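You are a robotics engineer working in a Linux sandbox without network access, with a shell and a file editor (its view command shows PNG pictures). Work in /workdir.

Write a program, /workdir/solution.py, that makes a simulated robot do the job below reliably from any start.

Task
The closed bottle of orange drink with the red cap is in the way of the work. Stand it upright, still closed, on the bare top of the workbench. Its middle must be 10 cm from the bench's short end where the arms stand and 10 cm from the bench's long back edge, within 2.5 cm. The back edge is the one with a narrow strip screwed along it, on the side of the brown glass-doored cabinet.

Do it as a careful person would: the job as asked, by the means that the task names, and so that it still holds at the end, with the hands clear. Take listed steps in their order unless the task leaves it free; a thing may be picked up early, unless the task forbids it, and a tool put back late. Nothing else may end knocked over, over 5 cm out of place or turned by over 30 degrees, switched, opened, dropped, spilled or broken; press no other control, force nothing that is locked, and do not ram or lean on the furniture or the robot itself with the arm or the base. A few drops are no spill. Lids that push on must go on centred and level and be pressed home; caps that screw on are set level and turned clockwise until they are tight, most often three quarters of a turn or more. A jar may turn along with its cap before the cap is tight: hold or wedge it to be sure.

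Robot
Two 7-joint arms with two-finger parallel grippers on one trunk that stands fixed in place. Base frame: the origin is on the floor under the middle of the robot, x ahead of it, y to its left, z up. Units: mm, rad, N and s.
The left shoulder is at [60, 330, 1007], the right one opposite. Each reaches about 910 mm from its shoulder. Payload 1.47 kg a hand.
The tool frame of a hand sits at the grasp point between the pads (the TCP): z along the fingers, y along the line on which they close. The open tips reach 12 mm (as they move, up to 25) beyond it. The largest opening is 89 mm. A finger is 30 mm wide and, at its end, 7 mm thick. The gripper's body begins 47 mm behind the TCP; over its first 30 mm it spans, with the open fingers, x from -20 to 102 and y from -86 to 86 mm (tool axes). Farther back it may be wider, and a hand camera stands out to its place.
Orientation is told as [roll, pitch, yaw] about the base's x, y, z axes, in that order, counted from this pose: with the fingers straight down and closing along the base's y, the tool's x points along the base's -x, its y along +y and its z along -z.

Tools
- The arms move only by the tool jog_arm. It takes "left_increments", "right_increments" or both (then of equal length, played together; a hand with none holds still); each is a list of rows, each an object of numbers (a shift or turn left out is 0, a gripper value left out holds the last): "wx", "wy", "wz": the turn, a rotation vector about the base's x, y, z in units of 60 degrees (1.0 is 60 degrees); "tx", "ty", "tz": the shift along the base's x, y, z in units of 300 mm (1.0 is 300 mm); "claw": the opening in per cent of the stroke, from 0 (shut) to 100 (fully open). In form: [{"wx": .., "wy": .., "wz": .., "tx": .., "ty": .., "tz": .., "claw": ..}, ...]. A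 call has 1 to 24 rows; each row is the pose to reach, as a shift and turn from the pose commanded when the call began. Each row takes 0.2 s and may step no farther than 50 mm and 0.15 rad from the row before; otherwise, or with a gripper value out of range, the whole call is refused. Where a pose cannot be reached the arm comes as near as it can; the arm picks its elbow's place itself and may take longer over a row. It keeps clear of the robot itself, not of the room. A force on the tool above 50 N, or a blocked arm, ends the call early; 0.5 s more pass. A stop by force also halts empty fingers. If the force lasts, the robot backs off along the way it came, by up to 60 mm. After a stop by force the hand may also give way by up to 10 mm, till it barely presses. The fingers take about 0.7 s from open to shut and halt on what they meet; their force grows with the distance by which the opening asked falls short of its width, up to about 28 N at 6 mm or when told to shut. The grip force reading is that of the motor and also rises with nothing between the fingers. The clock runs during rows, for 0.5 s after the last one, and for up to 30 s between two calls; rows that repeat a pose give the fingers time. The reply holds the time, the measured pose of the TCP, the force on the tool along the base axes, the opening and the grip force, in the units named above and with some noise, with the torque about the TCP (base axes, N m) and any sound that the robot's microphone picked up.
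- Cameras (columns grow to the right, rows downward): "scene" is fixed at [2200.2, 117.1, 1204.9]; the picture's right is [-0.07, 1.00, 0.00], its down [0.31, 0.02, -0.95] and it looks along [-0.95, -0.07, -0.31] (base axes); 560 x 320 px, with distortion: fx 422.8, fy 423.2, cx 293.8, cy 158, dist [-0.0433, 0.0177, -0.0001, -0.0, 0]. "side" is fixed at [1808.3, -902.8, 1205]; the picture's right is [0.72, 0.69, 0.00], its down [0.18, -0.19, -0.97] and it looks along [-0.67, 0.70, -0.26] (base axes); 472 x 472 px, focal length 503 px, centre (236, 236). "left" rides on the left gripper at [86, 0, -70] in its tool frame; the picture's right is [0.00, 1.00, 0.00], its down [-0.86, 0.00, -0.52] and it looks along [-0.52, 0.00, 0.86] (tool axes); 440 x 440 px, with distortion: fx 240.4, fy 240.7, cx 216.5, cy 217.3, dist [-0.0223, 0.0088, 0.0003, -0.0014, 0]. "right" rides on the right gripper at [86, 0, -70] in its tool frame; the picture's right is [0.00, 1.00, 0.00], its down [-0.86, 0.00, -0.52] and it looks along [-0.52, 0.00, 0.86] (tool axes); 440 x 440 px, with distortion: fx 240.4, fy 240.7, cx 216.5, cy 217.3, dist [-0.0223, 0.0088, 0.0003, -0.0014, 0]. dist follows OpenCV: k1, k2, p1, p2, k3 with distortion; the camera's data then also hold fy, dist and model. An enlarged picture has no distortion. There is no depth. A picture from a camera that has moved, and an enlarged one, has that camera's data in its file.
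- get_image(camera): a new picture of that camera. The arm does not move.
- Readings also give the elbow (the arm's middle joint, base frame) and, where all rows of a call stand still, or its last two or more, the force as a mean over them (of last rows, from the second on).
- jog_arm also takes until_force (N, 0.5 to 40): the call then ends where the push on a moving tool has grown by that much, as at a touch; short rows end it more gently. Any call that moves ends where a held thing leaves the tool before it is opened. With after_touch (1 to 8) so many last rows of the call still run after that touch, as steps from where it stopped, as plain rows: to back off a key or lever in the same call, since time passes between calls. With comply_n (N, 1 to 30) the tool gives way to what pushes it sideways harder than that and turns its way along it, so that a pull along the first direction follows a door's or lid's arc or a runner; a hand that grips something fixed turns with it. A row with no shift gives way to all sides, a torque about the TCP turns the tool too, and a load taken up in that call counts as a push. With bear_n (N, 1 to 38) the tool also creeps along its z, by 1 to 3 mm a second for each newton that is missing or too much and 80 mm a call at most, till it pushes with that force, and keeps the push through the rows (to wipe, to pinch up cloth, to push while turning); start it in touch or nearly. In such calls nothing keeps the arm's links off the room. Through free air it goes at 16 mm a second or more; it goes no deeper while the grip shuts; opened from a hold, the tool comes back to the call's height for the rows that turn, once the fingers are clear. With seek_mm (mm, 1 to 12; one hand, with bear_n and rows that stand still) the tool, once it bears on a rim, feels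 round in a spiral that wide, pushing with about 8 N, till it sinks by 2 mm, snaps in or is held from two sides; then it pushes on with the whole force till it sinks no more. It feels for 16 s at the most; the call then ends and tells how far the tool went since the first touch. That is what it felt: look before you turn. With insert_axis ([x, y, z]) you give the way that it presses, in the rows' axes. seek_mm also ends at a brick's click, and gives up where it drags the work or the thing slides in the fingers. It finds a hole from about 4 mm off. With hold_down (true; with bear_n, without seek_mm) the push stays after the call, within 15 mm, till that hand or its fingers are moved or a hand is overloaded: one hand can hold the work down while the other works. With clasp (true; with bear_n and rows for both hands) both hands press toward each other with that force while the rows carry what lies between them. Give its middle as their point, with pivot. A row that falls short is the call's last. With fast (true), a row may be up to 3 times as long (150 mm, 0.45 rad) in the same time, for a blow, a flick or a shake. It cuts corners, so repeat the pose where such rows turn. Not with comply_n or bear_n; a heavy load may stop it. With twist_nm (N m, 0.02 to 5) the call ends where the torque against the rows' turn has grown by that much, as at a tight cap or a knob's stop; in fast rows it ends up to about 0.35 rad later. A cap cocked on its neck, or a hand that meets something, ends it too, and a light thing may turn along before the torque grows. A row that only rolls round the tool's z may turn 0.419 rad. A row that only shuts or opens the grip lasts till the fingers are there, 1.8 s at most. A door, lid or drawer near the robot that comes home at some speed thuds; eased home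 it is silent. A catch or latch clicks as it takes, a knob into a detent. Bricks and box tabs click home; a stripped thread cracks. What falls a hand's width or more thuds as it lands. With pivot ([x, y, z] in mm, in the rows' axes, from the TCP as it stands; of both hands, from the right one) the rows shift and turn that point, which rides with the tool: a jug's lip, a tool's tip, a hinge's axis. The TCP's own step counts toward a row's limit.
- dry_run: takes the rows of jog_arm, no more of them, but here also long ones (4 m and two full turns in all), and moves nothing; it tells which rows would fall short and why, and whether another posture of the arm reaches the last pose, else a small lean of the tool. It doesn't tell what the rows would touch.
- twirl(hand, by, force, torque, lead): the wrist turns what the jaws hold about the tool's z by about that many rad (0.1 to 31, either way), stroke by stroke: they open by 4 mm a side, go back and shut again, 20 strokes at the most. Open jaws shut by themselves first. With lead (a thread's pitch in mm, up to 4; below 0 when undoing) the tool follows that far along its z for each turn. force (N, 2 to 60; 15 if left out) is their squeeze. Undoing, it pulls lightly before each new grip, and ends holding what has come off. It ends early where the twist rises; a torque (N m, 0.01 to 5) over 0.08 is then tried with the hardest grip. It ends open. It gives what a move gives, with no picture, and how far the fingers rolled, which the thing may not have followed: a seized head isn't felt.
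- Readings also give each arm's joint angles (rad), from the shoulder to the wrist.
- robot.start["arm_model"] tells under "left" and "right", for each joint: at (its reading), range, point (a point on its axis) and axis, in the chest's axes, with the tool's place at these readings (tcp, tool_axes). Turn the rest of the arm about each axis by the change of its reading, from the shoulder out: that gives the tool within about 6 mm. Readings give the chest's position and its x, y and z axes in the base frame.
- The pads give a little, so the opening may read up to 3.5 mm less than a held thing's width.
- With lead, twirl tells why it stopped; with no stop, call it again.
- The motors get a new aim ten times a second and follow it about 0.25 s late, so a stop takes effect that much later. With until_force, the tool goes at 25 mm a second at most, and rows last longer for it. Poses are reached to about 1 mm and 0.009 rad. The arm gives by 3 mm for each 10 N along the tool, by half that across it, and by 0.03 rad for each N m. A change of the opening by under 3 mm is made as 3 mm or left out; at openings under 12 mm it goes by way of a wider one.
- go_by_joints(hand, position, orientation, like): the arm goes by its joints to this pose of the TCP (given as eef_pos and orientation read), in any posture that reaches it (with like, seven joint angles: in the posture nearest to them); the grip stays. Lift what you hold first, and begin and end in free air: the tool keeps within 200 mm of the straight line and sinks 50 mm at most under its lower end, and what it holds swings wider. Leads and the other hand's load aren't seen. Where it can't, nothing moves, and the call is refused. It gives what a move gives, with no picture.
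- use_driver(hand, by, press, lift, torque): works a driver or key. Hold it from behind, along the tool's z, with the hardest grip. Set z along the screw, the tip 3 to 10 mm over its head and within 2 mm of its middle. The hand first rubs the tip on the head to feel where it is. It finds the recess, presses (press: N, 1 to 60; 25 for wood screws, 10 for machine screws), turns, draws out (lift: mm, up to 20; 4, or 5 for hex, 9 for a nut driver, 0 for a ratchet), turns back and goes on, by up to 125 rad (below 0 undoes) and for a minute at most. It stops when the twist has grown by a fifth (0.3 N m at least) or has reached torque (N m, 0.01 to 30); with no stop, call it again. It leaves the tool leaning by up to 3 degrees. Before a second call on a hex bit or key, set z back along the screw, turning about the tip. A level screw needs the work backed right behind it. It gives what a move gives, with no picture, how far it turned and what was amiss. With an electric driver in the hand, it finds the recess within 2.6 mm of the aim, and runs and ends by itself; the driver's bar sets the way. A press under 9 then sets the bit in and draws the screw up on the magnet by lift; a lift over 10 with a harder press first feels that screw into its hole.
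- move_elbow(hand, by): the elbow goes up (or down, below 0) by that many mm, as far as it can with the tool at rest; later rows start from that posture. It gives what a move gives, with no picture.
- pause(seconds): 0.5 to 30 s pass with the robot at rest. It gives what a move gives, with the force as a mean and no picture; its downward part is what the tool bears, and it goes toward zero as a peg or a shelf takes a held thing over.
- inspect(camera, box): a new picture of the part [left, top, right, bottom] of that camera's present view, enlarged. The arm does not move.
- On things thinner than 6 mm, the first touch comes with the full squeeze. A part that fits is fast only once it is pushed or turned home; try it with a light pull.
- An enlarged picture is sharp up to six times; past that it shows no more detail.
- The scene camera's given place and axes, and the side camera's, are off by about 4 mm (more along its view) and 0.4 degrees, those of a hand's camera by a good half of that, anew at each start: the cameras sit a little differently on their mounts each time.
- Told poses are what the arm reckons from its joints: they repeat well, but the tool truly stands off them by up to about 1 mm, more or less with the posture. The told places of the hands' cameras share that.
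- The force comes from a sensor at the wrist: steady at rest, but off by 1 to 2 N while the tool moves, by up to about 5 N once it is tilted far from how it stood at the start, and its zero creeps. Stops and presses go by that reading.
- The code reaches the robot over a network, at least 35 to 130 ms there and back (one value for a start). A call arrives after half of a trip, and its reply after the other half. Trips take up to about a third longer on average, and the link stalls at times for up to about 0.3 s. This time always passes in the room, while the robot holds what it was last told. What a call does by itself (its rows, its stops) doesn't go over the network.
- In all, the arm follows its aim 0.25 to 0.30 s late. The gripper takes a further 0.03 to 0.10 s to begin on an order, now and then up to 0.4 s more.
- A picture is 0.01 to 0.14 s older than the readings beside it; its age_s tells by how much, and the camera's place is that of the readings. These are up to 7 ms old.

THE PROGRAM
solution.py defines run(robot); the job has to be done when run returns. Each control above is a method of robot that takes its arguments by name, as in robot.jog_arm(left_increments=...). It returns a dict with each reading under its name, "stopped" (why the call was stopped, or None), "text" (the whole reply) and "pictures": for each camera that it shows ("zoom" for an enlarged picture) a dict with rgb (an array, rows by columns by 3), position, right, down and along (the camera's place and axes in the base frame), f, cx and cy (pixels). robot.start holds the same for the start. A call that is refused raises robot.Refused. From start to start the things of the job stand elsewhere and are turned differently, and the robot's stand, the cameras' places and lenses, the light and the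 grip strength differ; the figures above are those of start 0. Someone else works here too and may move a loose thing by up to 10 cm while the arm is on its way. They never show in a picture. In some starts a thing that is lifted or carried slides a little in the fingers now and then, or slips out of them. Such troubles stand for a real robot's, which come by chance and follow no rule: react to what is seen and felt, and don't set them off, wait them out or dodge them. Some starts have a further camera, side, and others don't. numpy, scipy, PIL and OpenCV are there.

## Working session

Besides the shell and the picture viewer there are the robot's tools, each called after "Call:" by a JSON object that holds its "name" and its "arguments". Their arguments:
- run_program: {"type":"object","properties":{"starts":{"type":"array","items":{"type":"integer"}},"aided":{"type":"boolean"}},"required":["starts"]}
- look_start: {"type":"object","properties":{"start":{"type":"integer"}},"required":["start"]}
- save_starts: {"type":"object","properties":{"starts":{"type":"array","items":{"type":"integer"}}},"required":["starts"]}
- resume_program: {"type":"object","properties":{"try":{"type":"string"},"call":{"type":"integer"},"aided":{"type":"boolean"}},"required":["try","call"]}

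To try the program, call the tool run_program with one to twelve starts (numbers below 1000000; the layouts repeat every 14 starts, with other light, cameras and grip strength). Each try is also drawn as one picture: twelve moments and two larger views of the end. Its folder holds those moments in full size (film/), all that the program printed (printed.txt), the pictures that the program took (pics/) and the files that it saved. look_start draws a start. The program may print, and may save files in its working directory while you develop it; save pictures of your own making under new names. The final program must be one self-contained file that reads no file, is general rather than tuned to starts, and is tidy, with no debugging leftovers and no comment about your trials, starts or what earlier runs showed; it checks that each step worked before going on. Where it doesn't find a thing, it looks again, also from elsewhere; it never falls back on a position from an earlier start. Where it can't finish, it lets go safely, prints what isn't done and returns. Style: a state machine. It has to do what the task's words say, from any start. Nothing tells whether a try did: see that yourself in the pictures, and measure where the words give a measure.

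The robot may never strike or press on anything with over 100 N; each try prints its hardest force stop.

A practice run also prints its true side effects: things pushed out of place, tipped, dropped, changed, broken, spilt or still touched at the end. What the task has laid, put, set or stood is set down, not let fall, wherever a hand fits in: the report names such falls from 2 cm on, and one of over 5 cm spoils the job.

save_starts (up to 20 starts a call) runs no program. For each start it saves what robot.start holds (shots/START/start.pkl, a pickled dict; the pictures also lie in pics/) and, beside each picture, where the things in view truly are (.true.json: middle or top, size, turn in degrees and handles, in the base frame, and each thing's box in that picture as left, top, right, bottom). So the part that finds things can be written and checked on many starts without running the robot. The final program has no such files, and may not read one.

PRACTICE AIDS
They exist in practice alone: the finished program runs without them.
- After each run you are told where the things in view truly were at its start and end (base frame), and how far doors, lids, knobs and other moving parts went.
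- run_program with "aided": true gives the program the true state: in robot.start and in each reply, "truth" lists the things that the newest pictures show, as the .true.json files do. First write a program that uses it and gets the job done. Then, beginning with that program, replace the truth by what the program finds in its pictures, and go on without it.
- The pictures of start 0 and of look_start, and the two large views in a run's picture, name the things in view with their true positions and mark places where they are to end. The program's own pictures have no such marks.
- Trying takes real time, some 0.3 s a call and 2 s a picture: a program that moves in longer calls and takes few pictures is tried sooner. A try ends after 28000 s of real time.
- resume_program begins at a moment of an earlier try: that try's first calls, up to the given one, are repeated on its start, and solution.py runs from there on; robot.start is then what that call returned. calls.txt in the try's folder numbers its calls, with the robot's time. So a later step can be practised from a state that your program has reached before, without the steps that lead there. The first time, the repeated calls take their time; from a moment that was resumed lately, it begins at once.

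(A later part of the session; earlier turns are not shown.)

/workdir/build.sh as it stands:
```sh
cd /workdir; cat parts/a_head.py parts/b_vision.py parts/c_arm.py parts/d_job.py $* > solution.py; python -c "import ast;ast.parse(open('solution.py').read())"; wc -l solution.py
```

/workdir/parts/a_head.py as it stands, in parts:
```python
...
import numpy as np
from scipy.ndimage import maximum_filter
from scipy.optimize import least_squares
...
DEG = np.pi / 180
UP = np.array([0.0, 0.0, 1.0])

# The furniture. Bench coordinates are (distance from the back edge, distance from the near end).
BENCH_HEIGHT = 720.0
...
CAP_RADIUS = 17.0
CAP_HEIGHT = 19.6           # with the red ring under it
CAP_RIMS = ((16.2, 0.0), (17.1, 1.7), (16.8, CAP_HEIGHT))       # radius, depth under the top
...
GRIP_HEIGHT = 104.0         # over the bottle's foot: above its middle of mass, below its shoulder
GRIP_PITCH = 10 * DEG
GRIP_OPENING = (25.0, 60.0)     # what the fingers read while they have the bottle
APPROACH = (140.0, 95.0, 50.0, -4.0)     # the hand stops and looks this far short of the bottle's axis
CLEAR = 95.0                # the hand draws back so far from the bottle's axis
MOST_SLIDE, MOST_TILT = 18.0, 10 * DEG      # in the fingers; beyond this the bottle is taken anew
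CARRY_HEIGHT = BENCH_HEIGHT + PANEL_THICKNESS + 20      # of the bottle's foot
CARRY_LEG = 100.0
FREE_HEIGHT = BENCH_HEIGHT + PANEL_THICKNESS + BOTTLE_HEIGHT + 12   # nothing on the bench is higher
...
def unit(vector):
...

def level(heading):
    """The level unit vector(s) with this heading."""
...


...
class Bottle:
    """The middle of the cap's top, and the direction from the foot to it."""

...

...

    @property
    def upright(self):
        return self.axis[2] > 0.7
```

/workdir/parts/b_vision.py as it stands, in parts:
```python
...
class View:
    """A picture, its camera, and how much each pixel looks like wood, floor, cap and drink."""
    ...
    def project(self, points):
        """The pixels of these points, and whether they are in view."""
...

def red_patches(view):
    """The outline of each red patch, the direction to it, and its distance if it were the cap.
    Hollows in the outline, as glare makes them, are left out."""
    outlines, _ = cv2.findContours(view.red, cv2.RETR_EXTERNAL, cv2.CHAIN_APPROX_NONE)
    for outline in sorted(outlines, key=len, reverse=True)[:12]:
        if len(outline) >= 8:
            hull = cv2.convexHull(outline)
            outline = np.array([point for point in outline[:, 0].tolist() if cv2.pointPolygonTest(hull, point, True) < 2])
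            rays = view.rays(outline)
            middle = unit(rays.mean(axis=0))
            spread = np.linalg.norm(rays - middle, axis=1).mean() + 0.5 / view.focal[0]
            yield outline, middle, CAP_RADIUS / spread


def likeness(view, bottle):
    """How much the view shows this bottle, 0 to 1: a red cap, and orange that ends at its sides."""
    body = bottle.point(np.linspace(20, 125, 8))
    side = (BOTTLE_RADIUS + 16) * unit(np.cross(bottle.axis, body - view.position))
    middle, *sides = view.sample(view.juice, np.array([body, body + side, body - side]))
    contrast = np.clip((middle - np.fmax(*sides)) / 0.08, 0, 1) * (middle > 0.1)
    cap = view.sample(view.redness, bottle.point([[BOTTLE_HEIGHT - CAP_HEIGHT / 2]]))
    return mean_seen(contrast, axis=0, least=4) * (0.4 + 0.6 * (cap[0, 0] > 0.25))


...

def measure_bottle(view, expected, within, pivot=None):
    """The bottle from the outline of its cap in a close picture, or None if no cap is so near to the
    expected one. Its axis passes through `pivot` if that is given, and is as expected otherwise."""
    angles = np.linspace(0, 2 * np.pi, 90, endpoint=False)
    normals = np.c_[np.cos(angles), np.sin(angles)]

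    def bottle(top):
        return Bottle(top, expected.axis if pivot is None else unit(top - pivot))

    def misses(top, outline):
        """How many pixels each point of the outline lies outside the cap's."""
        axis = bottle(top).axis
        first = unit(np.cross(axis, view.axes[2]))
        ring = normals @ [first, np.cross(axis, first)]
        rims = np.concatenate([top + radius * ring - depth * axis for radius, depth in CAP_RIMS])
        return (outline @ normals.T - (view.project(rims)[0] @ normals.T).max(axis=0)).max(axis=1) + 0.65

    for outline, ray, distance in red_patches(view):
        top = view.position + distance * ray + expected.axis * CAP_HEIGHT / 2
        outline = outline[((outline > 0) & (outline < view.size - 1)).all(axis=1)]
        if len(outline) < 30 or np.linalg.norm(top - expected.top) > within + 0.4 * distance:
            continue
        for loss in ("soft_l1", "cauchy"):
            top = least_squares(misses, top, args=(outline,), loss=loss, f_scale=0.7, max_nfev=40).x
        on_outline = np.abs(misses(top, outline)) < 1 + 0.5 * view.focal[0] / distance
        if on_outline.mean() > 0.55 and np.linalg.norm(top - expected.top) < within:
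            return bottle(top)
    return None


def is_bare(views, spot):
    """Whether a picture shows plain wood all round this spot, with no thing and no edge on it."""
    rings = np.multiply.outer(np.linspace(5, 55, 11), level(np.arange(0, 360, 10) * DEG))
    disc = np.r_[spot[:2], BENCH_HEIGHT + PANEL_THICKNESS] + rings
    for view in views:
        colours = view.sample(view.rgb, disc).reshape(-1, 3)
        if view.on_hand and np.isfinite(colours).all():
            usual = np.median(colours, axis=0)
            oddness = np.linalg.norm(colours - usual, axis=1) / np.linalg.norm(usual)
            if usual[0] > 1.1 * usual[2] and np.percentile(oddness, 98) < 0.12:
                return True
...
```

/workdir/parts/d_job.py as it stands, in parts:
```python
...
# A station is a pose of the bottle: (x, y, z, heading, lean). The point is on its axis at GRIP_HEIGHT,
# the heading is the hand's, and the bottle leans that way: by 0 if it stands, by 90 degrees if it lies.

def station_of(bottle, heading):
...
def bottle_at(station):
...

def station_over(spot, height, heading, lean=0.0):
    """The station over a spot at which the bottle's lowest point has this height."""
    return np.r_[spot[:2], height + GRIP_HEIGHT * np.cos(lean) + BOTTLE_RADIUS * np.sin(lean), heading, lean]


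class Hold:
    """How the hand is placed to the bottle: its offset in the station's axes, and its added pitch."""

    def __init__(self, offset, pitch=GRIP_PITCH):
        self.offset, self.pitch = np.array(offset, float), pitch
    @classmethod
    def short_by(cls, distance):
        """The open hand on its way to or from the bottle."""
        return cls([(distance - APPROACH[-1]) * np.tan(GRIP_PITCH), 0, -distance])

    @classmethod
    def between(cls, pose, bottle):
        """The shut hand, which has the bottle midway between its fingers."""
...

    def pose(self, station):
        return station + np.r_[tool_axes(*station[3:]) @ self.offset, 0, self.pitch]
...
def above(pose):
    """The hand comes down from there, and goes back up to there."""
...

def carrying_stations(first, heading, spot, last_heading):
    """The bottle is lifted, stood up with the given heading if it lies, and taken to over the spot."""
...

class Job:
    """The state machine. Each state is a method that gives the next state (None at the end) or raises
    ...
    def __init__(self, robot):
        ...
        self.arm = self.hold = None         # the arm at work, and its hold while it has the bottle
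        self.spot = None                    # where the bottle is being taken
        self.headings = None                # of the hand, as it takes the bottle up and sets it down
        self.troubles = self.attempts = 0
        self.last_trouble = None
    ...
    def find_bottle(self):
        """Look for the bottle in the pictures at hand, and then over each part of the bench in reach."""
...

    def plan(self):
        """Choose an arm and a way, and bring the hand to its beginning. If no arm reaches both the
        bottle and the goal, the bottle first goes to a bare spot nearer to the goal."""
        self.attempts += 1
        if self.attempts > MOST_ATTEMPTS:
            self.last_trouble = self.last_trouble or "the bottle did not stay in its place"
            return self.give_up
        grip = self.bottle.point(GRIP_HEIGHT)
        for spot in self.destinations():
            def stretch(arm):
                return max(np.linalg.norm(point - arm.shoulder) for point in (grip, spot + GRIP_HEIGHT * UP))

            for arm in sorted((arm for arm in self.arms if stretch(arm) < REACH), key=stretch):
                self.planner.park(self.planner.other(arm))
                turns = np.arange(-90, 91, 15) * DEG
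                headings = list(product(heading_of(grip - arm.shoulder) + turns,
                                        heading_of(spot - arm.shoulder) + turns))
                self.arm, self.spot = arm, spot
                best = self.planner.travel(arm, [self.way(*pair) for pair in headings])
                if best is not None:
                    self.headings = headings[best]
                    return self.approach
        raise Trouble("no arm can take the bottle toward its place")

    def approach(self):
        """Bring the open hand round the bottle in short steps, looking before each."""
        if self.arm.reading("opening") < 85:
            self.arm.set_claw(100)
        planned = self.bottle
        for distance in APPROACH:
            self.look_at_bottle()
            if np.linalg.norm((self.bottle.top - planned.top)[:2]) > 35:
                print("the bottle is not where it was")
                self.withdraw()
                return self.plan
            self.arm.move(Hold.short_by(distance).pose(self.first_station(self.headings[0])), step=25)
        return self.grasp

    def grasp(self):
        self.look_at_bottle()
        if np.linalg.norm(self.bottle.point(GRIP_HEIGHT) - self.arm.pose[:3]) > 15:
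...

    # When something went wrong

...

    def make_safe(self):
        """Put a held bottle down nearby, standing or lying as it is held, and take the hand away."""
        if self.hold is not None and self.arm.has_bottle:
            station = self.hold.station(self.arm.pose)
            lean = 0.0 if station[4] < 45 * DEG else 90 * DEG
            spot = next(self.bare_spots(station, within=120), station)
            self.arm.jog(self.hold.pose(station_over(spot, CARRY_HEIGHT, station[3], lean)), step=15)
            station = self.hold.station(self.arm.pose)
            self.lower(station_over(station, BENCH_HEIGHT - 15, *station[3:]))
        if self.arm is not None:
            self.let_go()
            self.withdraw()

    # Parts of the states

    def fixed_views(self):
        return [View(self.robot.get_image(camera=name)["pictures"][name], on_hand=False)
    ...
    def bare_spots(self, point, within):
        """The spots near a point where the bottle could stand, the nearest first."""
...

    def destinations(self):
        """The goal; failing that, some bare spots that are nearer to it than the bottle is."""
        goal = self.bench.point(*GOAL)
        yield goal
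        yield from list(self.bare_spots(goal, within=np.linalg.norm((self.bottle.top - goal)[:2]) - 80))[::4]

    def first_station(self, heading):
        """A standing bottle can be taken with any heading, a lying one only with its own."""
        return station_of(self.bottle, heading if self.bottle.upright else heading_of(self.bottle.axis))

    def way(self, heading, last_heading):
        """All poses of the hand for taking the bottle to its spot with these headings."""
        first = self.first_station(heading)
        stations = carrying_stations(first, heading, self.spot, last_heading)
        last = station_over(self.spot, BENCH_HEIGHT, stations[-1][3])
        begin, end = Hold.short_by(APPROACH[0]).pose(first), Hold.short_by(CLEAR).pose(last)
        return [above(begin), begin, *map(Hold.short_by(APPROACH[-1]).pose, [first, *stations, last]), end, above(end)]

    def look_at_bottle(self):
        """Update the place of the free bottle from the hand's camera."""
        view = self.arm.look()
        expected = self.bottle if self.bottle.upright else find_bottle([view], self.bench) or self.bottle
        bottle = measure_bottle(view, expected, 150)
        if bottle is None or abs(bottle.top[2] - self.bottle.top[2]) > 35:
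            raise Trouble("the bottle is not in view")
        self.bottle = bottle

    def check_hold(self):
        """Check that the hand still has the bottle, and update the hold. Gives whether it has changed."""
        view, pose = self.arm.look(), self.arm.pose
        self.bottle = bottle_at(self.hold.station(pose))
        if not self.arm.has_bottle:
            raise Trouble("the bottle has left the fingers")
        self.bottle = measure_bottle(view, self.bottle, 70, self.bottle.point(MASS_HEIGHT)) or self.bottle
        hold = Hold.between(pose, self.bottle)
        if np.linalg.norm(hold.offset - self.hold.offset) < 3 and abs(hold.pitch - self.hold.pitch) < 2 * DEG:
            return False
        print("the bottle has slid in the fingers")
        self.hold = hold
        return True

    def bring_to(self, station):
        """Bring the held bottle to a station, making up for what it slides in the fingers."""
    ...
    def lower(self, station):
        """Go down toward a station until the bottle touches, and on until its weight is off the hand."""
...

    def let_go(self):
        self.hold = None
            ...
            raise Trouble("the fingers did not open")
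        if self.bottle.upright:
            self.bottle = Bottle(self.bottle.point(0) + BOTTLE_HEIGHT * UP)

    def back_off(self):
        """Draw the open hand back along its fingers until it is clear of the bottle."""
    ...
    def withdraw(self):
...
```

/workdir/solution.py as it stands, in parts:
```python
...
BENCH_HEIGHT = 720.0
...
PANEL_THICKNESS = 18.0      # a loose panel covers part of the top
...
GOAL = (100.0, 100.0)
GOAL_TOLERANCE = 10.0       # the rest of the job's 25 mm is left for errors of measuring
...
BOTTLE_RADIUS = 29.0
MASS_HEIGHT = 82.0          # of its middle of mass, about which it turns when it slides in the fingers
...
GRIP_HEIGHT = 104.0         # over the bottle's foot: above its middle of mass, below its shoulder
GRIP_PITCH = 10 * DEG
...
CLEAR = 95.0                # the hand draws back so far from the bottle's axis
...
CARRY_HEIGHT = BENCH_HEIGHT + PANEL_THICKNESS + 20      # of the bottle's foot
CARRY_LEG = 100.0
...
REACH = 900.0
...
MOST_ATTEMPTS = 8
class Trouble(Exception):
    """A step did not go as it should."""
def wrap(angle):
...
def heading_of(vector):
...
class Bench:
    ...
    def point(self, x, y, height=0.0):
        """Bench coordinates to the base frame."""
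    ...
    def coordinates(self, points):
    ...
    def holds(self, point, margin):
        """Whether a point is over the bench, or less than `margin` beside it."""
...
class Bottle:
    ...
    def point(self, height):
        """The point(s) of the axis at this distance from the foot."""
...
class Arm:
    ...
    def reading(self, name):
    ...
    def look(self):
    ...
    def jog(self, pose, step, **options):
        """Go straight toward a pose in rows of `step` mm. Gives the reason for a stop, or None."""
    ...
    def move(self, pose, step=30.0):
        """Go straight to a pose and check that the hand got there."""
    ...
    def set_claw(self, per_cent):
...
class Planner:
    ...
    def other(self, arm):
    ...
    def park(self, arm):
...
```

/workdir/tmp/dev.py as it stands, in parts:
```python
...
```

View /workdir/tmp/m.png

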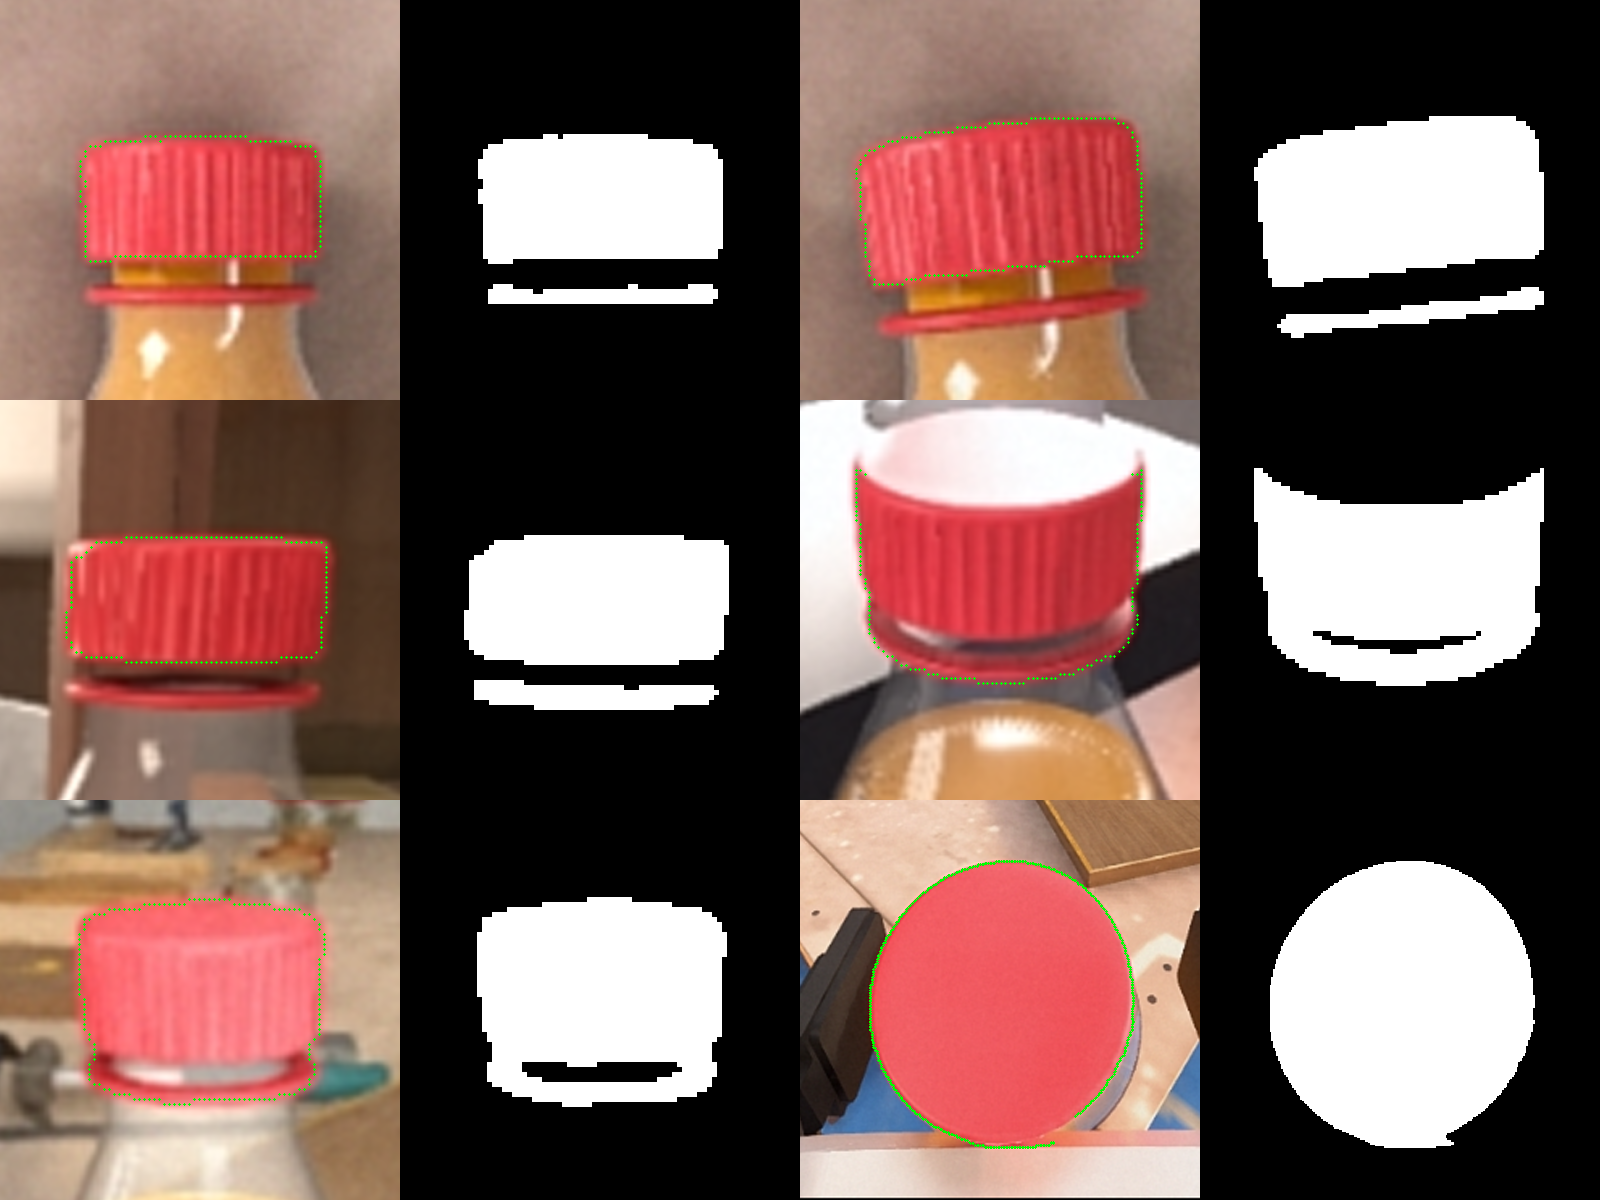

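```bash
cd /workdir && cp -r parts tmp/parts_023 && python - <<'E'
import re
def sub(path, old, new):
    s=open(path).read(); assert s.count(old)==1,(path,old,s.count(old)); open(path,'w').write(s.replace(old,new))
a='parts/a_head.py'
sub(a,"""UP = np.array([0.0, 0.0, 1.0])
""","""UP = np.array([0.0, 0.0, 1.0])
STANDING, LYING = 0.0, 90 * DEG
""")
sub(a,"""GRIP_PITCH = 10 * DEG
""","""GRIP_PITCH = 10 * DEG       # of the fingers to the bottle's foot
FETCH_PITCH = -20 * DEG     # the same for a bottle that lies too far off to be stood up there
""")
sub(a,"""APPROACH = (140.0, 95.0, 50.0, -4.0)     # the hand stops and looks this far short of the bottle's axis
""","""GRIP_DEPTH = 4.0            # the TCP goes this far past the bottle's axis
APPROACH = (140.0, 95.0, 50.0, -GRIP_DEPTH)     # the hand stops and looks this far short of the axis
""")
sub(a,"""MOST_SLIDE, MOST_TILT = 18.0, 10 * DEG      # in the fingers; beyond this the bottle is taken anew
""","""MOST_SLIDE, MOST_TILT = 18.0, 10 * DEG      # in the fingers; beyond this the bottle is taken anew
FINGERTIPS = 15.0           # a bottle this far beyond the TCP is slipping out
""")
sub(a,"""def level(heading):""","""def angle_between(first, second):
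    return np.arccos(np.clip(unit(first) @ unit(second), -1, 1))


def level(heading):""")
sub(a,"""    @property
    def upright(self):
        return self.axis[2] > 0.7
""","""    @property
    def tilt(self):
        return angle_between(self.axis, UP)

    @property
    def lies(self):
        return self.tilt > LYING / 2
""")
b='parts/b_vision.py'
s=open(b).read()
i,j=s.index('def red_patches'),s.index('def likeness')
s=s[:i]+'''def red_patches(view):
    """The outline of each red patch, the direction to it, and its distance if it were the cap.
    A strip close by, like the ring under the cap, counts as part of it; hollows made by glare don't."""
    outlines, _ = cv2.findContours(view.red, cv2.RETR_EXTERNAL, cv2.CHAIN_APPROX_NONE)
    outlines = sorted((outline[:, 0] for outline in outlines if len(outline) >= 8), key=len, reverse=True)[:12]
    while outlines:
        outline = outlines.pop(0)
        for k, strip in enumerate(outlines):
            gap = -cv2.pointPolygonTest(outline, strip.mean(axis=0), True)
            if len(strip) > 0.4 * len(outline) and gap < 0.08 * len(outline):
                outline = np.r_[outline, outlines.pop(k)]
                break
        hull = cv2.convexHull(outline)
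        outline = np.array([point for point in outline.tolist() if cv2.pointPolygonTest(hull, point, True) < 2])
        rays = view.rays(outline)
        middle = unit(rays.mean(axis=0))
        spread = np.linalg.norm(rays - middle, axis=1).mean() + 0.5 / view.focal[0]
        yield outline, middle, CAP_RADIUS / spread


'''+s[j:]
i,j=s.index('def measure_bottle'),s.index('def is_bare')
s=s[:i]+'''def measure_bottle(view, expected, within, pivot=None):
    """The bottle from the outline of its cap, or None if no cap is so near to the expected one.
    Its axis is as expected, or passes through `pivot`, unless a close picture clearly shows otherwise."""
    angles = np.linspace(0, 2 * np.pi, 90, endpoint=False)
    normals = np.c_[np.cos(angles), np.sin(angles)]

    def misses(top, axis, outline):
        """How many pixels each point of the outline lies outside the cap's."""
        ring = normals @ null_space(axis[None]).T
        rims = np.concatenate([top + radius * ring - depth * axis for radius, depth in CAP_RIMS])
        return (outline @ normals.T - (view.project(rims)[0] @ normals.T).max(axis=0)).max(axis=1) + 0.65

    def fit(top, outline, axis_of, unknowns):
        """The cap that fits best. The unknowns are its top and whatever else `axis_of` needs."""
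        x = np.r_[top, np.zeros(unknowns - 3)]
        for loss in ("soft_l1", "cauchy"):
            x = least_squares(lambda x: misses(x[:3], axis_of(x), outline), x, loss=loss, f_scale=0.7, max_nfev=60).x
        return Bottle(x[:3], axis_of(x))

    def usual_axis(top):
        return expected.axis if pivot is None else unit(top - pivot)

    def free_axis(x):
        return unit(expected.axis + null_space(expected.axis[None]) @ x[3:] / 100)

    for outline, ray, distance in red_patches(view):
        top = view.position + distance * ray + expected.axis * CAP_HEIGHT / 2
        outline = outline[((outline > 0) & (outline < view.size - 1)).all(axis=1)]
        if len(outline) < 30 or np.linalg.norm(top - expected.top) > within + 0.4 * distance:
            continue
        bottle = fit(top, outline, usual_axis, 3)
        if distance < 220:
            free = fit(top, outline, free_axis, 5)
            bottle = free if angle_between(free.axis, bottle.axis) > 6 * DEG else bottle
        on_outline = np.abs(misses(bottle.top, bottle.axis, outline)) < 1 + 0.5 * view.focal[0] / distance
        if on_outline.mean() > 0.55 and np.linalg.norm(bottle.top - expected.top) < within:
            return bottle
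    return None


'''+s[j:]
open(b,'w').write(s)
sub(a,"from scipy.ndimage","from scipy.linalg import null_space\nfrom scipy.ndimage")
E
cd tmp && cat > t_meas.py <<'E'
from dev import *
from multiprocessing import Pool
U=S.unit
def one(d):
    v=S.View(pic(d['file']),True); ax=U(d['cap']-d['c']); top=d['c']+96*ax
    exp=S.Bottle(top+[5,-5,3],S.UP if ax[2]>.85 else U(ax*[1,1,0]) if ax[2]<.1 else ax)
    t0=time.time(); b=S.measure_bottle(v,exp,70)
    if b is None: return None
    return np.linalg.norm(top-v.position),np.degrees(S.angle_between(ax,exp.axis)),np.degrees(S.angle_between(ax,b.axis)),np.linalg.norm(b.top-top),time.time()-t0
if __name__=='__main__':
    D=pickle.load(open('set.pkl','rb'))
    with Pool() as p: R=p.map(one,D)
    for r,d in zip(R,D):
        if r is None: print('none',d['file'][-30:],d['state'])
        elif r[2]>6 or r[3]>6+.04*r[0] or (r[2]>3 and r[1]<2): print(d['file'][-30:],d['state'],np.array(r))
    X=np.array([r for r in R if r]); print(np.percentile(X,[50,95,100],axis=0))
E
python t_meas.py
```

```text
020_start303/pics/043_left.png carry [43.1  0.   0.   7.9  0. ]
20_start306/pics/050_right.png carry [44.2  7.5  7.5  4.9  0.1]
21_start315/pics/029_right.png approach [279.7   0.    0.   17.4   0. ]
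21_start323/pics/031_right.png approach [278.9   0.    0.   18.9   0. ]
/022_start0/pics/057_right.png carry [313.3  15.3  15.3  13.4   0. ]
s/022_start0/pics/070_left.png approach [348.5  15.3  15.3   8.8   0. ]
s/022_start0/pics/083_left.png approach [348.8  15.3  15.3   7.2   0. ]
s/022_start0/pics/094_left.png approach [347.8  15.3  15.3   7.1   0. ]
s/022_start0/pics/105_left.png approach [349.1  15.3  15.3   7.9   0. ]
s/022_start0/pics/118_left.png approach [349.1  15.3  15.3   6.1   0. ]
s/022_start0/pics/120_left.png approach [191.8  15.3  15.3  39.3   0. ]
s/022_start0/pics/129_left.png approach [348.4  15.3  15.3   6.4   0. ]
s/022_start0/pics/142_left.png approach [348.1  15.3  15.3   7.4   0. ]
/022_start1/pics/051_right.png carry [363.5   0.6   0.6  33.2   0. ]
s/022_start4/pics/052_left.png carry [334.    0.    0.   21.4   0. ]
none 024_start10/pics/068_right.png verify
/024_start11/pics/108_left.png verify [145.1   0.    7.1   4.5   0.1]
024_start12/pics/070_right.png verify [49.  25.1 15.6  3.7  0.1]
none /024_start5/pics/068_right.png verify
[[ 52.3   0.    0.    4.    0. ]
 [276.4  10.8   1.7   9.8   0.1]
 [372.8  29.4  15.6  39.3   0.1]]
```

```bash
cd /workdir/tmp && sed -i "s#^fs=.*#fs=['runs/024_start11/pics/108_left.png','runs/022_start0/pics/120_left.png','runs/020_start303/pics/043_left.png','runs/021_start323/pics/031_right.png']#" t_mask.py && python t_mask.py; tail -8 ../runs/024_start11/trace.txt | cut -c1-200
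```

```text
state: release
     93.0 jog_a l [855. 428. 824.] [52. 10.] open 88.9 F [-0.9  2.1  1.2] q [ 0.1  1.2 -0.1  1.1 -1.7  1.   2.3] 
     94.8 jog_a l [796. 354. 838.] [52. 10.] open 88.9 F [-0.9  2.1  1.5] q [ 0.3  1.  -0.1  1.4 -1.7  1.1  2.4] 
state: verify
      truth [851.0, 423.0, 814.0] tilt 0 ahead 88.3 up -24.0 lean 0.0 axis at tcp 88.3 cap [851.0, 423.0, 904.0]
      seen  [853.  425.5 818.6] tilt 0.0
     96.9 jog_a l [ 796.  354. 1027.] [52. 10.] open 88.9 F [-0.9  2.2  0.9] q [ 0.3  0.6 -0.1  1.5 -1.6  1.1  2.1] 
done: the bottle stands 97 mm from the back edge and 100 mm from the near end
```

View /workdir/tmp/m.png

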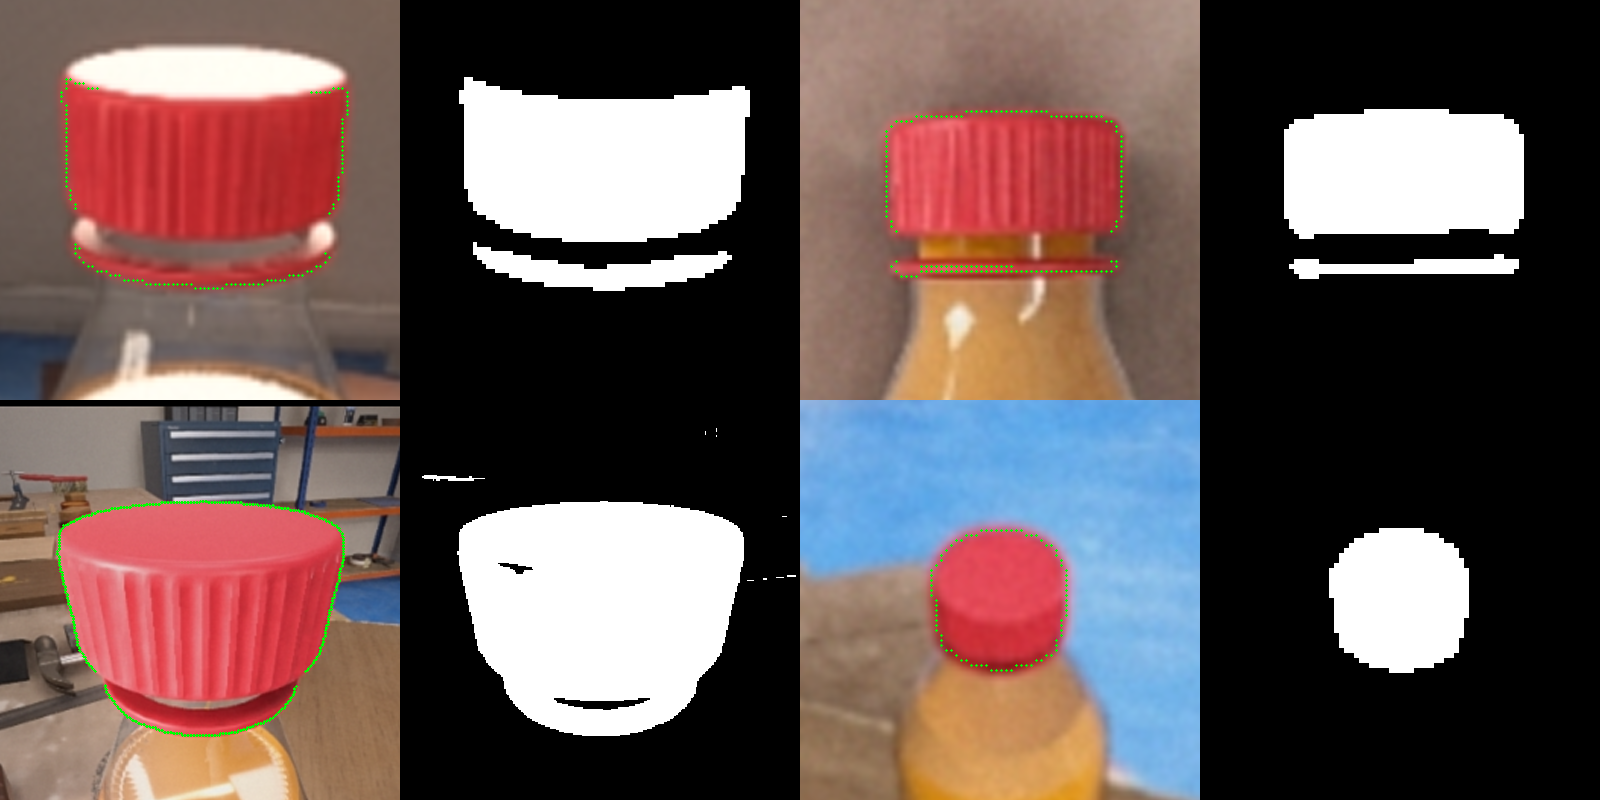

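```bash
cd /workdir/tmp && cat > t_ratio.py <<'E'
from dev import *
import dev
from multiprocessing import Pool
U=S.unit; L=[]; ls=S.least_squares
def spy(*a,**k):
    r=ls(*a,**k); L.append(r); return r
S.least_squares=spy
def one(d):
    v=S.View(pic(d['file']),True); ax=U(d['cap']-d['c']); top=d['c']+96*ax
    if ax[2]<.85: return None
    L.clear(); b=S.measure_bottle(v,S.Bottle(top+[5,-5,3]),70)
    if len(L)<4 or len(L[-1].x)!=5: return None
    return np.linalg.norm(top-v.position),np.degrees(S.angle_between(ax,S.UP)),np.degrees(np.arctan(np.linalg.norm(L[-1].x[3:])/100)),10*L[-3].cost/L[-1].cost
if __name__=='__main__':
    D=pickle.load(open('set.pkl','rb'))
    with Pool() as p: R=p.map(one,D)
    for r,d in sorted(((r,d) for r,d in zip(R,D) if r),key=lambda e:e[0][3]):
        if r[2]>3.2 or r[1]>6: print(d['file'][-30:],d['state'][:5],np.array(r))
E
python t_ratio.py | awk '{printf "%s  ", $0; if (NR%2==0) print ""}'
```

```text
/024_start11/pics/108_left.png verif [145.1   0.    7.1  10.6]  19_start210/pics/066_right.png verif [145.9   0.    5.6  11.6]  
20_start308/pics/069_right.png verif [142.5   0.    5.5  11.7]  s/024_start6/pics/052_left.png carry [68.6  5.7  6.  11.9]  
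017_start98/pics/068_right.png verif [146.5   0.    5.5  11.9]  20_start306/pics/054_right.png carry [44.5  0.   3.4 12.1]  
/024_start2/pics/105_right.png verif [135.9   0.    3.5  12.2]  024_start12/pics/070_right.png verif [49.  25.1  9.7 13.9]  
/024_start11/pics/064_left.png verif [172.8   1.8   3.9  15.5]  20_start306/pics/050_right.png carry [44.2  7.5  3.7 16.2]  
17_start103/pics/045_right.png carry [39.4  4.1  3.7 16.4]  17_start103/pics/047_right.png carry [39.1  3.6  3.8 16.7]  
17_start103/pics/050_right.png carry [39.1  4.1  3.9 16.8]  /024_start3/pics/052_right.png carry [71.5  7.7  7.  17. ]  
s/024_start6/pics/055_left.png carry [68.7  8.2  6.7 17.5]  s/024_start4/pics/050_left.png carry [59.1  7.8 10.3 17.7]  
17_start103/pics/061_right.png set_d [39.5  3.9  4.  17.8]  17_start103/pics/054_right.png carry [39.8  4.6  4.2 18. ]  
17_start103/pics/052_right.png carry [39.2  3.7  4.2 18.2]  s/024_start4/pics/057_left.png carry [59.6  9.1 11.1 18.5]  
s/024_start4/pics/052_left.png carry [58.7  9.   8.1 18.8]  s/024_start6/pics/062_left.png set_d [69.3  7.9  6.6 19.2]  
s/024_start4/pics/064_left.png set_d [60.5  7.6 11.4 19.2]  s/024_start4/pics/055_left.png carry [59.4  9.1 10.4 19.8]  
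s/024_start9/pics/055_left.png carry [69.9 10.6 14.  20.3]  s/024_start9/pics/050_left.png carry [66.3 10.4 12.4 21.1]  
s/024_start9/pics/053_left.png carry [69.9 10.3 12.7 21.4]  /024_start11/pics/051_left.png carry [92.4 12.8 15.  21.9]  
/024_start11/pics/053_left.png carry [91.9 13.  15.2 22.6]  /024_start2/pics/048_right.png carry [78.4  8.6  8.1 23.8]  
/024_start11/pics/060_left.png set_d [92.3 12.9 15.3 23.8]  s/024_start9/pics/069_left.png set_d [70.5 11.2 13.7 24. ]  
s/024_start9/pics/062_left.png carry [70.3 10.8 13.2 24.3]  s/024_start9/pics/057_left.png carry [69.8 10.9 13.4 24.7]  
s/024_start9/pics/060_left.png carry [70.5 10.9 13.7 24.8]  /024_start0/pics/053_right.png carry [81.4 10.1  8.1 25. ]  
/024_start0/pics/051_right.png carry [81.4 26.1 27.1 25.9]  /024_start2/pics/058_right.png set_d [78.9 10.9 10.4 25.9]  
/024_start0/pics/060_right.png carry [80.9 12.6 12.1 26.6]  /024_start5/pics/112_right.png carry [53.  23.2 24.1 26.7]  
024_start10/pics/050_right.png carry [87.4  8.9  8.4 26.8]  /024_start3/pics/049_right.png carry [68.8 22.7 23.1 26.9]  
17_start103/pics/043_right.png carry [38.6 11.4 11.1 27.6]  /024_start5/pics/050_right.png carry [85.4 10.9 10.9 28.7]  
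/024_start2/pics/051_right.png carry [78.3 11.9 11.7 29. ]  021_start319/pics/043_left.png carry [40.9 10.2 10.9 29.3]  
024_start12/pics/054_right.png carry [66.2 14.1 14.1 29.9]  /024_start0/pics/055_right.png carry [81.5 12.6 11.2 30.2]  
/024_start0/pics/067_right.png set_d [80.5 11.9 12.2 30.3]  /024_start11/pics/049_left.png carry [89.9 29.4 30.4 30.4]  
/024_start0/pics/058_right.png carry [80.8 12.2 11.2 30.6]  024_start12/pics/056_right.png carry [62.4 18.3 18.7 31.4]  
s/024_start4/pics/048_left.png carry [60.  20.6 21.9 33.1]  /024_start5/pics/053_right.png carry [80.1 16.4 14.8 33.2]  
s/024_start9/pics/048_left.png carry [58.2 17.4 16.7 33.6]  s/024_start6/pics/050_left.png carry [71.  22.5 23.8 33.8]  
024_start10/pics/055_right.png carry [83.9 12.6 11.9 34.3]  024_start10/pics/053_right.png carry [84.4 12.3 12.  34.3]  
024_start12/pics/058_right.png carry [62.5 22.5 24.1 34.5]  /024_start3/pics/044_right.png carry [40.1 10.3 10.2 34.6]  
/024_start5/pics/055_right.png carry [81.2 15.9 15.4 35. ]  024_start12/pics/066_right.png set_d [62.1 22.7 24.7 35.7]  
024_start10/pics/064_right.png set_d [85.2 12.2 12.1 35.8]  /024_start10/pics/110_left.png carry [52.7 23.  23.5 35.9]  
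/024_start5/pics/065_right.png set_d [82.1 16.7 15.7 39.8]  /024_start2/pics/046_right.png carry [78.8 22.4 23.  43.4]  
20_start306/pics/045_right.png carry [39.7 13.7 13.5 55.7]  19_start203/pics/044_right.png carry [33.6 13.5 13.  59.4]  
/024_start1/pics/069_right.png carry [32.9 14.8 13.1 95.2]  
```

```bash
cd /workdir && python - <<'E'
def sub(path, old, new):
    s=open(path).read(); assert s.count(old)==1,(path,old,s.count(old)); open(path,'w').write(s.replace(old,new))
b='parts/b_vision.py'
sub(b,'''        """The cap that fits best. The unknowns are its top and whatever else `axis_of` needs."""
        x = np.r_[top, np.zeros(unknowns - 3)]
        for loss in ("soft_l1", "cauchy"):
            x = least_squares(lambda x: misses(x[:3], axis_of(x), outline), x, loss=loss, f_scale=0.7, max_nfev=60).x
        return Bottle(x[:3], axis_of(x))
''','''        """The bottle that fits best, and its misfit. The unknowns are its top and what else `axis_of` needs."""
        x = np.r_[top, np.zeros(unknowns - 3)]
        for loss in ("soft_l1", "cauchy"):
            best = least_squares(lambda x: misses(x[:3], axis_of(x), outline), x, loss=loss, f_scale=0.7, max_nfev=60)
            x = best.x
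        return Bottle(x[:3], axis_of(x)), best.cost
''')
sub(b,'''        bottle = fit(top, outline, usual_axis, 3)
        if distance < 220:
            free = fit(top, outline, free_axis, 5)
            bottle = free if angle_between(free.axis, bottle.axis) > 6 * DEG else bottle
''','''        bottle, misfit = fit(top, outline, usual_axis, 3)
        if distance < 220:
            tilted, tilted_misfit = fit(top, outline, free_axis, 5)
            if angle_between(tilted.axis, bottle.axis) > 5 * DEG and tilted_misfit < 0.75 * misfit:
                bottle = tilted
''')
d='parts/d_job.py'
sub(d,'''# the heading is the hand's, and the bottle leans that way: by 0 if it stands, by 90 degrees if it lies.
''','''# the heading is the hand's, and the bottle leans that way: from STANDING to LYING.
''')
sub(d,'''def station_over(spot, height, heading, lean=0.0):
    """The station over a spot at which the bottle's lowest point has this height."""
    return np.r_[spot[:2], height + GRIP_HEIGHT * np.cos(lean) + BOTTLE_RADIUS * np.sin(lean), heading, lean]
''','''def station_over(spot, height, heading, lean):
    """The station over a spot at which the lowest point of the bottle's foot has this height."""
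    return np.r_[spot[:2], height + GRIP_HEIGHT * np.cos(lean) + BOTTLE_RADIUS * abs(np.sin(lean)), heading, lean]
''')
sub(d,'''    def __init__(self, offset, pitch=GRIP_PITCH):''','''    def __init__(self, offset, pitch):''')
sub(d,'''    def short_by(cls, distance):
        """The open hand on its way to or from the bottle."""
        return cls([(distance - APPROACH[-1]) * np.tan(GRIP_PITCH), 0, -distance])
''','''    def short_by(cls, distance, pitch):
        """The open hand on its way to or from the bottle."""
        return cls([(distance + GRIP_DEPTH) * np.tan(pitch), 0, -distance], pitch)
''')
sub(d,'''    def pose(self, station):''','''    @property
    def is_lost(self):
        return self.offset[2] < -FINGERTIPS

    def pose(self, station):''')
s=open(d).read()
i,j=s.index('def carrying_stations'),s.index('class Job')
s=s[:i]+'''class Move:
    """Taking the bottle to a spot, where it is set down with this lean. The hand has `heading` when it
    takes up a standing bottle or stands up a lying one, and `last_heading` at the spot."""

    def __init__(self, spot, lean, heading, last_heading):
        self.spot, self.lean, self.heading, self.last_heading = spot, lean, heading, last_heading
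        self.grip_pitch = GRIP_PITCH if lean == STANDING else FETCH_PITCH

    def first_station(self, bottle):
        """A standing bottle can be taken with any heading, a lying one only with its own."""
        return station_of(bottle, heading_of(bottle.axis) if bottle.lies else self.heading)

    def stations(self, first):
        """The bottle is lifted, stood up if need be, and taken to over the spot."""
        heading, lean = first[3], min(first[4], LYING)
        stations = [station_over(first, CARRY_HEIGHT, heading, lean)]
        if lean - self.lean > LYING / 2:
            turn = wrap(self.heading - heading)
            stations += [station_over(first, CARRY_HEIGHT, heading + turn * min(share, 1), lean * min(1.5 - share, 1))
                         for share in np.linspace(0, 1.5, 7)[1:]]
            heading += turn
        last = station_over(self.spot, CARRY_HEIGHT, heading + wrap(self.last_heading - heading), self.lean)
        legs = max(int(np.linalg.norm(last[:2] - first[:2]) / CARRY_LEG) + 1, 3)
        return stations + list(np.linspace(stations[-1], last, legs + 1)[1:])

    def way(self, bottle):
        """All poses of the hand. Where the bottle is laid down, they show that it can be taken up anew."""
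        first = self.first_station(bottle)
        stations = self.stations(first)
        last = station_over(self.spot, BENCH_HEIGHT, *stations[-1][3:])
        begin = Hold.short_by(APPROACH[0], self.grip_pitch).pose(first)
        holding = map(Hold.short_by(-GRIP_DEPTH, self.grip_pitch).pose, [first, *stations, last])
        end = Hold.short_by(CLEAR, self.grip_pitch).pose(last)
        anew = [Hold.short_by(distance, GRIP_PITCH).pose(last) for distance in APPROACH if self.lean == LYING]
        return [above(begin), begin, *holding, end, above(end), *anew]


'''+s[j:]
open(d,'w').write(s)
sub(d,'''        self.spot = None                    # where the bottle is being taken
        self.headings = None                # of the hand, as it takes the bottle up and sets it down
''','''        self.move = None
''')
s=open(d).read()
i,j=s.index('    def plan(self):'),s.index('    # When something went wrong')
s=s[:i]+'''    def plan(self):
        """Choose an arm and a move, and bring the hand to its beginning."""
        self.attempts += 1
        if self.attempts > MOST_ATTEMPTS:
            self.last_trouble = self.last_trouble or "the bottle did not stay in its place"
            return self.give_up
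        grip = self.bottle.point(GRIP_HEIGHT)
        turns = np.arange(-90, 91, 15) * DEG
        for spot, lean in self.destinations():
            stretch = {arm: np.linalg.norm([grip, spot + GRIP_HEIGHT * UP] - arm.shoulder, axis=1).max()
                       for arm in self.arms}
            for arm in sorted((arm for arm in self.arms if stretch[arm] < REACH), key=stretch.get):
                self.planner.park(self.planner.other(arm))
                headings = product(heading_of(grip - arm.shoulder) + turns, heading_of(spot - arm.shoulder) + turns)
                moves = [Move(spot, lean, *pair) for pair in headings]
                self.arm = arm
                best = self.planner.travel(arm, [move.way(self.bottle) for move in moves])
                if best is not None:
                    self.move = moves[best]
                    return self.approach
        raise Trouble("no arm can take the bottle toward its place")

    def approach(self):
        """Bring the open hand round the bottle in short steps, looking before each."""
        if self.arm.reading("opening") < 85:
            self.arm.set_claw(100)
        planned = self.bottle
        for distance in APPROACH:
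            self.look_at_bottle()
            if np.linalg.norm((self.bottle.top - planned.top)[:2]) > 35:
                print("the bottle is not where it was")
                self.withdraw()
                return self.plan
            station = self.move.first_station(self.bottle)
            self.arm.move(Hold.short_by(distance, self.move.grip_pitch).pose(station), step=25)
        return self.grasp

    def grasp(self):
        self.look_at_bottle()
        if np.linalg.norm(self.bottle.point(GRIP_HEIGHT) - self.arm.pose[:3]) > 15:
            raise Trouble("the bottle is not between the fingers")
        self.arm.set_claw(0)
        if not self.arm.has_bottle:
            raise Trouble("the fingers did not shut on the bottle")
        self.bottle = measure_bottle(self.arm.look(), self.bottle, 20) or self.bottle
        self.hold = Hold.between(self.arm.pose, self.bottle)
        return self.carry

    def carry(self):
        """Take the bottle low over the bench, so that it would not fall far."""
        for station in self.move.stations(self.hold.station(self.arm.pose)):
            self.bring_to(station)
            if self.hold.is_poor and abs(station[4]) < DEG and is_bare(self.views, station):
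                print("the hold has become poor: the bottle is set down here")
                self.move.spot = station[:3]
                break
        return self.set_down

    def set_down(self):
        """Lower the bottle until the bench bears it. If it is to stand, it has to be upright then."""
        spot, heading, lean = self.move.spot, self.arm.pose[3], self.move.lean
        for _ in range(4):
            self.lower(station_over(spot, BENCH_HEIGHT - 15, heading, lean))
            self.check_hold()
            if lean == LYING or self.bottle.tilt < 5 * DEG:
                return self.release
            self.bring_to(station_over(spot, CARRY_HEIGHT, heading, lean))
        raise Trouble("the bottle keeps tilting in the fingers")

    def release(self):
        self.let_go()
        self.back_off()
        return self.verify

    def verify(self):
        """With the hand clear, check that the bottle stands upright on the bare top, in its place."""
        self.look_at_bottle()
        self.withdraw()
        place = self.bench.coordinates(self.bottle.top)
        height = self.bottle.point(0)[2] - BENCH_HEIGHT
        if self.bottle.tilt > 5 * DEG or np.linalg.norm(place - GOAL) > GOAL_TOLERANCE:
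            return self.plan
        if abs(height) > 0.75 * PANEL_THICKNESS:
            raise Trouble(f"the bottle stands {height:.0f} mm over the bench's top")
        print(f"done: the bottle stands {place[0]:.0f} mm from the back edge and {place[1]:.0f} mm from the near end")
        return None

'''+s[j:]
i,j=s.index('    def make_safe'),s.index('    # Parts of the states')
s=s[:i]+'''    def make_safe(self):
        """Put a held bottle down nearby, standing or lying as it is held, and take the hand away."""
        if self.hold is not None and self.arm.has_bottle:
            station = self.hold.station(self.arm.pose)
            if not self.hold.is_lost:
                spot = next(self.bare_spots(station, within=120), station)
                lean = LYING if self.bottle.lies else STANDING
                self.arm.jog(self.hold.pose(station_over(spot, CARRY_HEIGHT, station[3], lean)), step=15)
                station = self.hold.station(self.arm.pose)
            self.lower(station_over(station, BENCH_HEIGHT - 15, *station[3:]))
            self.right_bottle()
        if self.arm is not None:
            self.let_go()
            self.withdraw()

'''+s[j:]
i,j=s.index('    def destinations'),s.index('    def bring_to')
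s=s[:i]+'''    def destinations(self):
        """Spots to take the bottle to, with its lean there. If no arm can stand it at the goal in one
        move, it is stood on a bare spot nearer to the goal or, if it lies, laid well away from the edges."""
        goal = self.bench.point(*GOAL)
        yield goal, STANDING
        nearer = list(self.bare_spots(goal, within=np.linalg.norm((self.bottle.top - goal)[:2]) - 80))
        yield from ((spot, STANDING) for spot in nearer[::4])
        if self.bottle.lies:
            inner = [spot for spot in self.bare_spots(np.zeros(2), within=750) if self.bench.holds(spot, -120)]
            yield from ((spot, LYING) for spot in inner[:6])

    def look_at_bottle(self):
        """Update the place of the free bottle from the hand's camera."""
        view = self.arm.look()
        expected = (find_bottle([view], self.bench) or self.bottle) if self.bottle.lies else Bottle(self.bottle.top)
        bottle = measure_bottle(view, expected, 150)
        if bottle is None or abs(bottle.top[2] - self.bottle.top[2]) > 35:
            raise Trouble("the bottle is not in view")
        self.bottle = bottle

    def look_at_held_bottle(self):
        """Update the place of the held bottle from the hand's camera. Gives whether it was seen."""
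        view = self.arm.look()
        expected = bottle_at(self.hold.station(self.arm.pose))
        seen = measure_bottle(view, expected, 90, pivot=expected.point(MASS_HEIGHT))
        self.bottle = seen or expected
        return seen is not None

    def check_hold(self):
        """Check that the hand still has the bottle, and update the hold. Gives whether it has changed."""
        if not (self.look_at_held_bottle() or self.look_at_held_bottle()) or not self.arm.has_bottle:
            raise Trouble("the bottle has left its place in the fingers")
        hold = Hold.between(self.arm.pose, self.bottle)
        if np.linalg.norm(hold.offset - self.hold.offset) < 3 and abs(hold.pitch - self.hold.pitch) < 2 * DEG:
            return False
        print("the bottle has slid in the fingers")
        self.hold = hold
        if hold.is_lost:
            raise Trouble("the bottle is slipping out of the fingers")
        return True

'''+s[j:]
open(d,'w').write(s)
sub(d,'''    def let_go(self):''','''    def right_bottle(self):
        """If the held bottle rests tilted on its foot's rim, tip it upright."""
        for _ in range(3):
            if not self.look_at_held_bottle() or self.bottle.lies or self.bottle.tilt < 5 * DEG:
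                return
            self.hold = Hold.between(self.arm.pose, self.bottle)
            foot = self.bottle.point(0)
            height = foot[2] - BOTTLE_RADIUS * np.sin(self.bottle.tilt)
            self.arm.jog(self.hold.pose(station_over(foot, height, self.arm.pose[3], STANDING)), step=5, until_force=15)

    def let_go(self):''')
sub(d,'''        if self.bottle.upright:
''','''        if not self.bottle.lies:
''')
E
grep -n "upright\b" parts/*.py | grep -v '"""'; mk(){ (cat tmp/trace.py; printf "\nMODE='$1'\n"; cat tmp/inject.py) > tmp/x.py; sh build.sh tmp/x.py; }; mk drop; python -m pyflakes solution.py 2>&1 | head; awk 'length>120{print FILENAME": "FNR}' parts/*.py
```

```text
1094 solution.py
python3.13: No module named pyflakes
```

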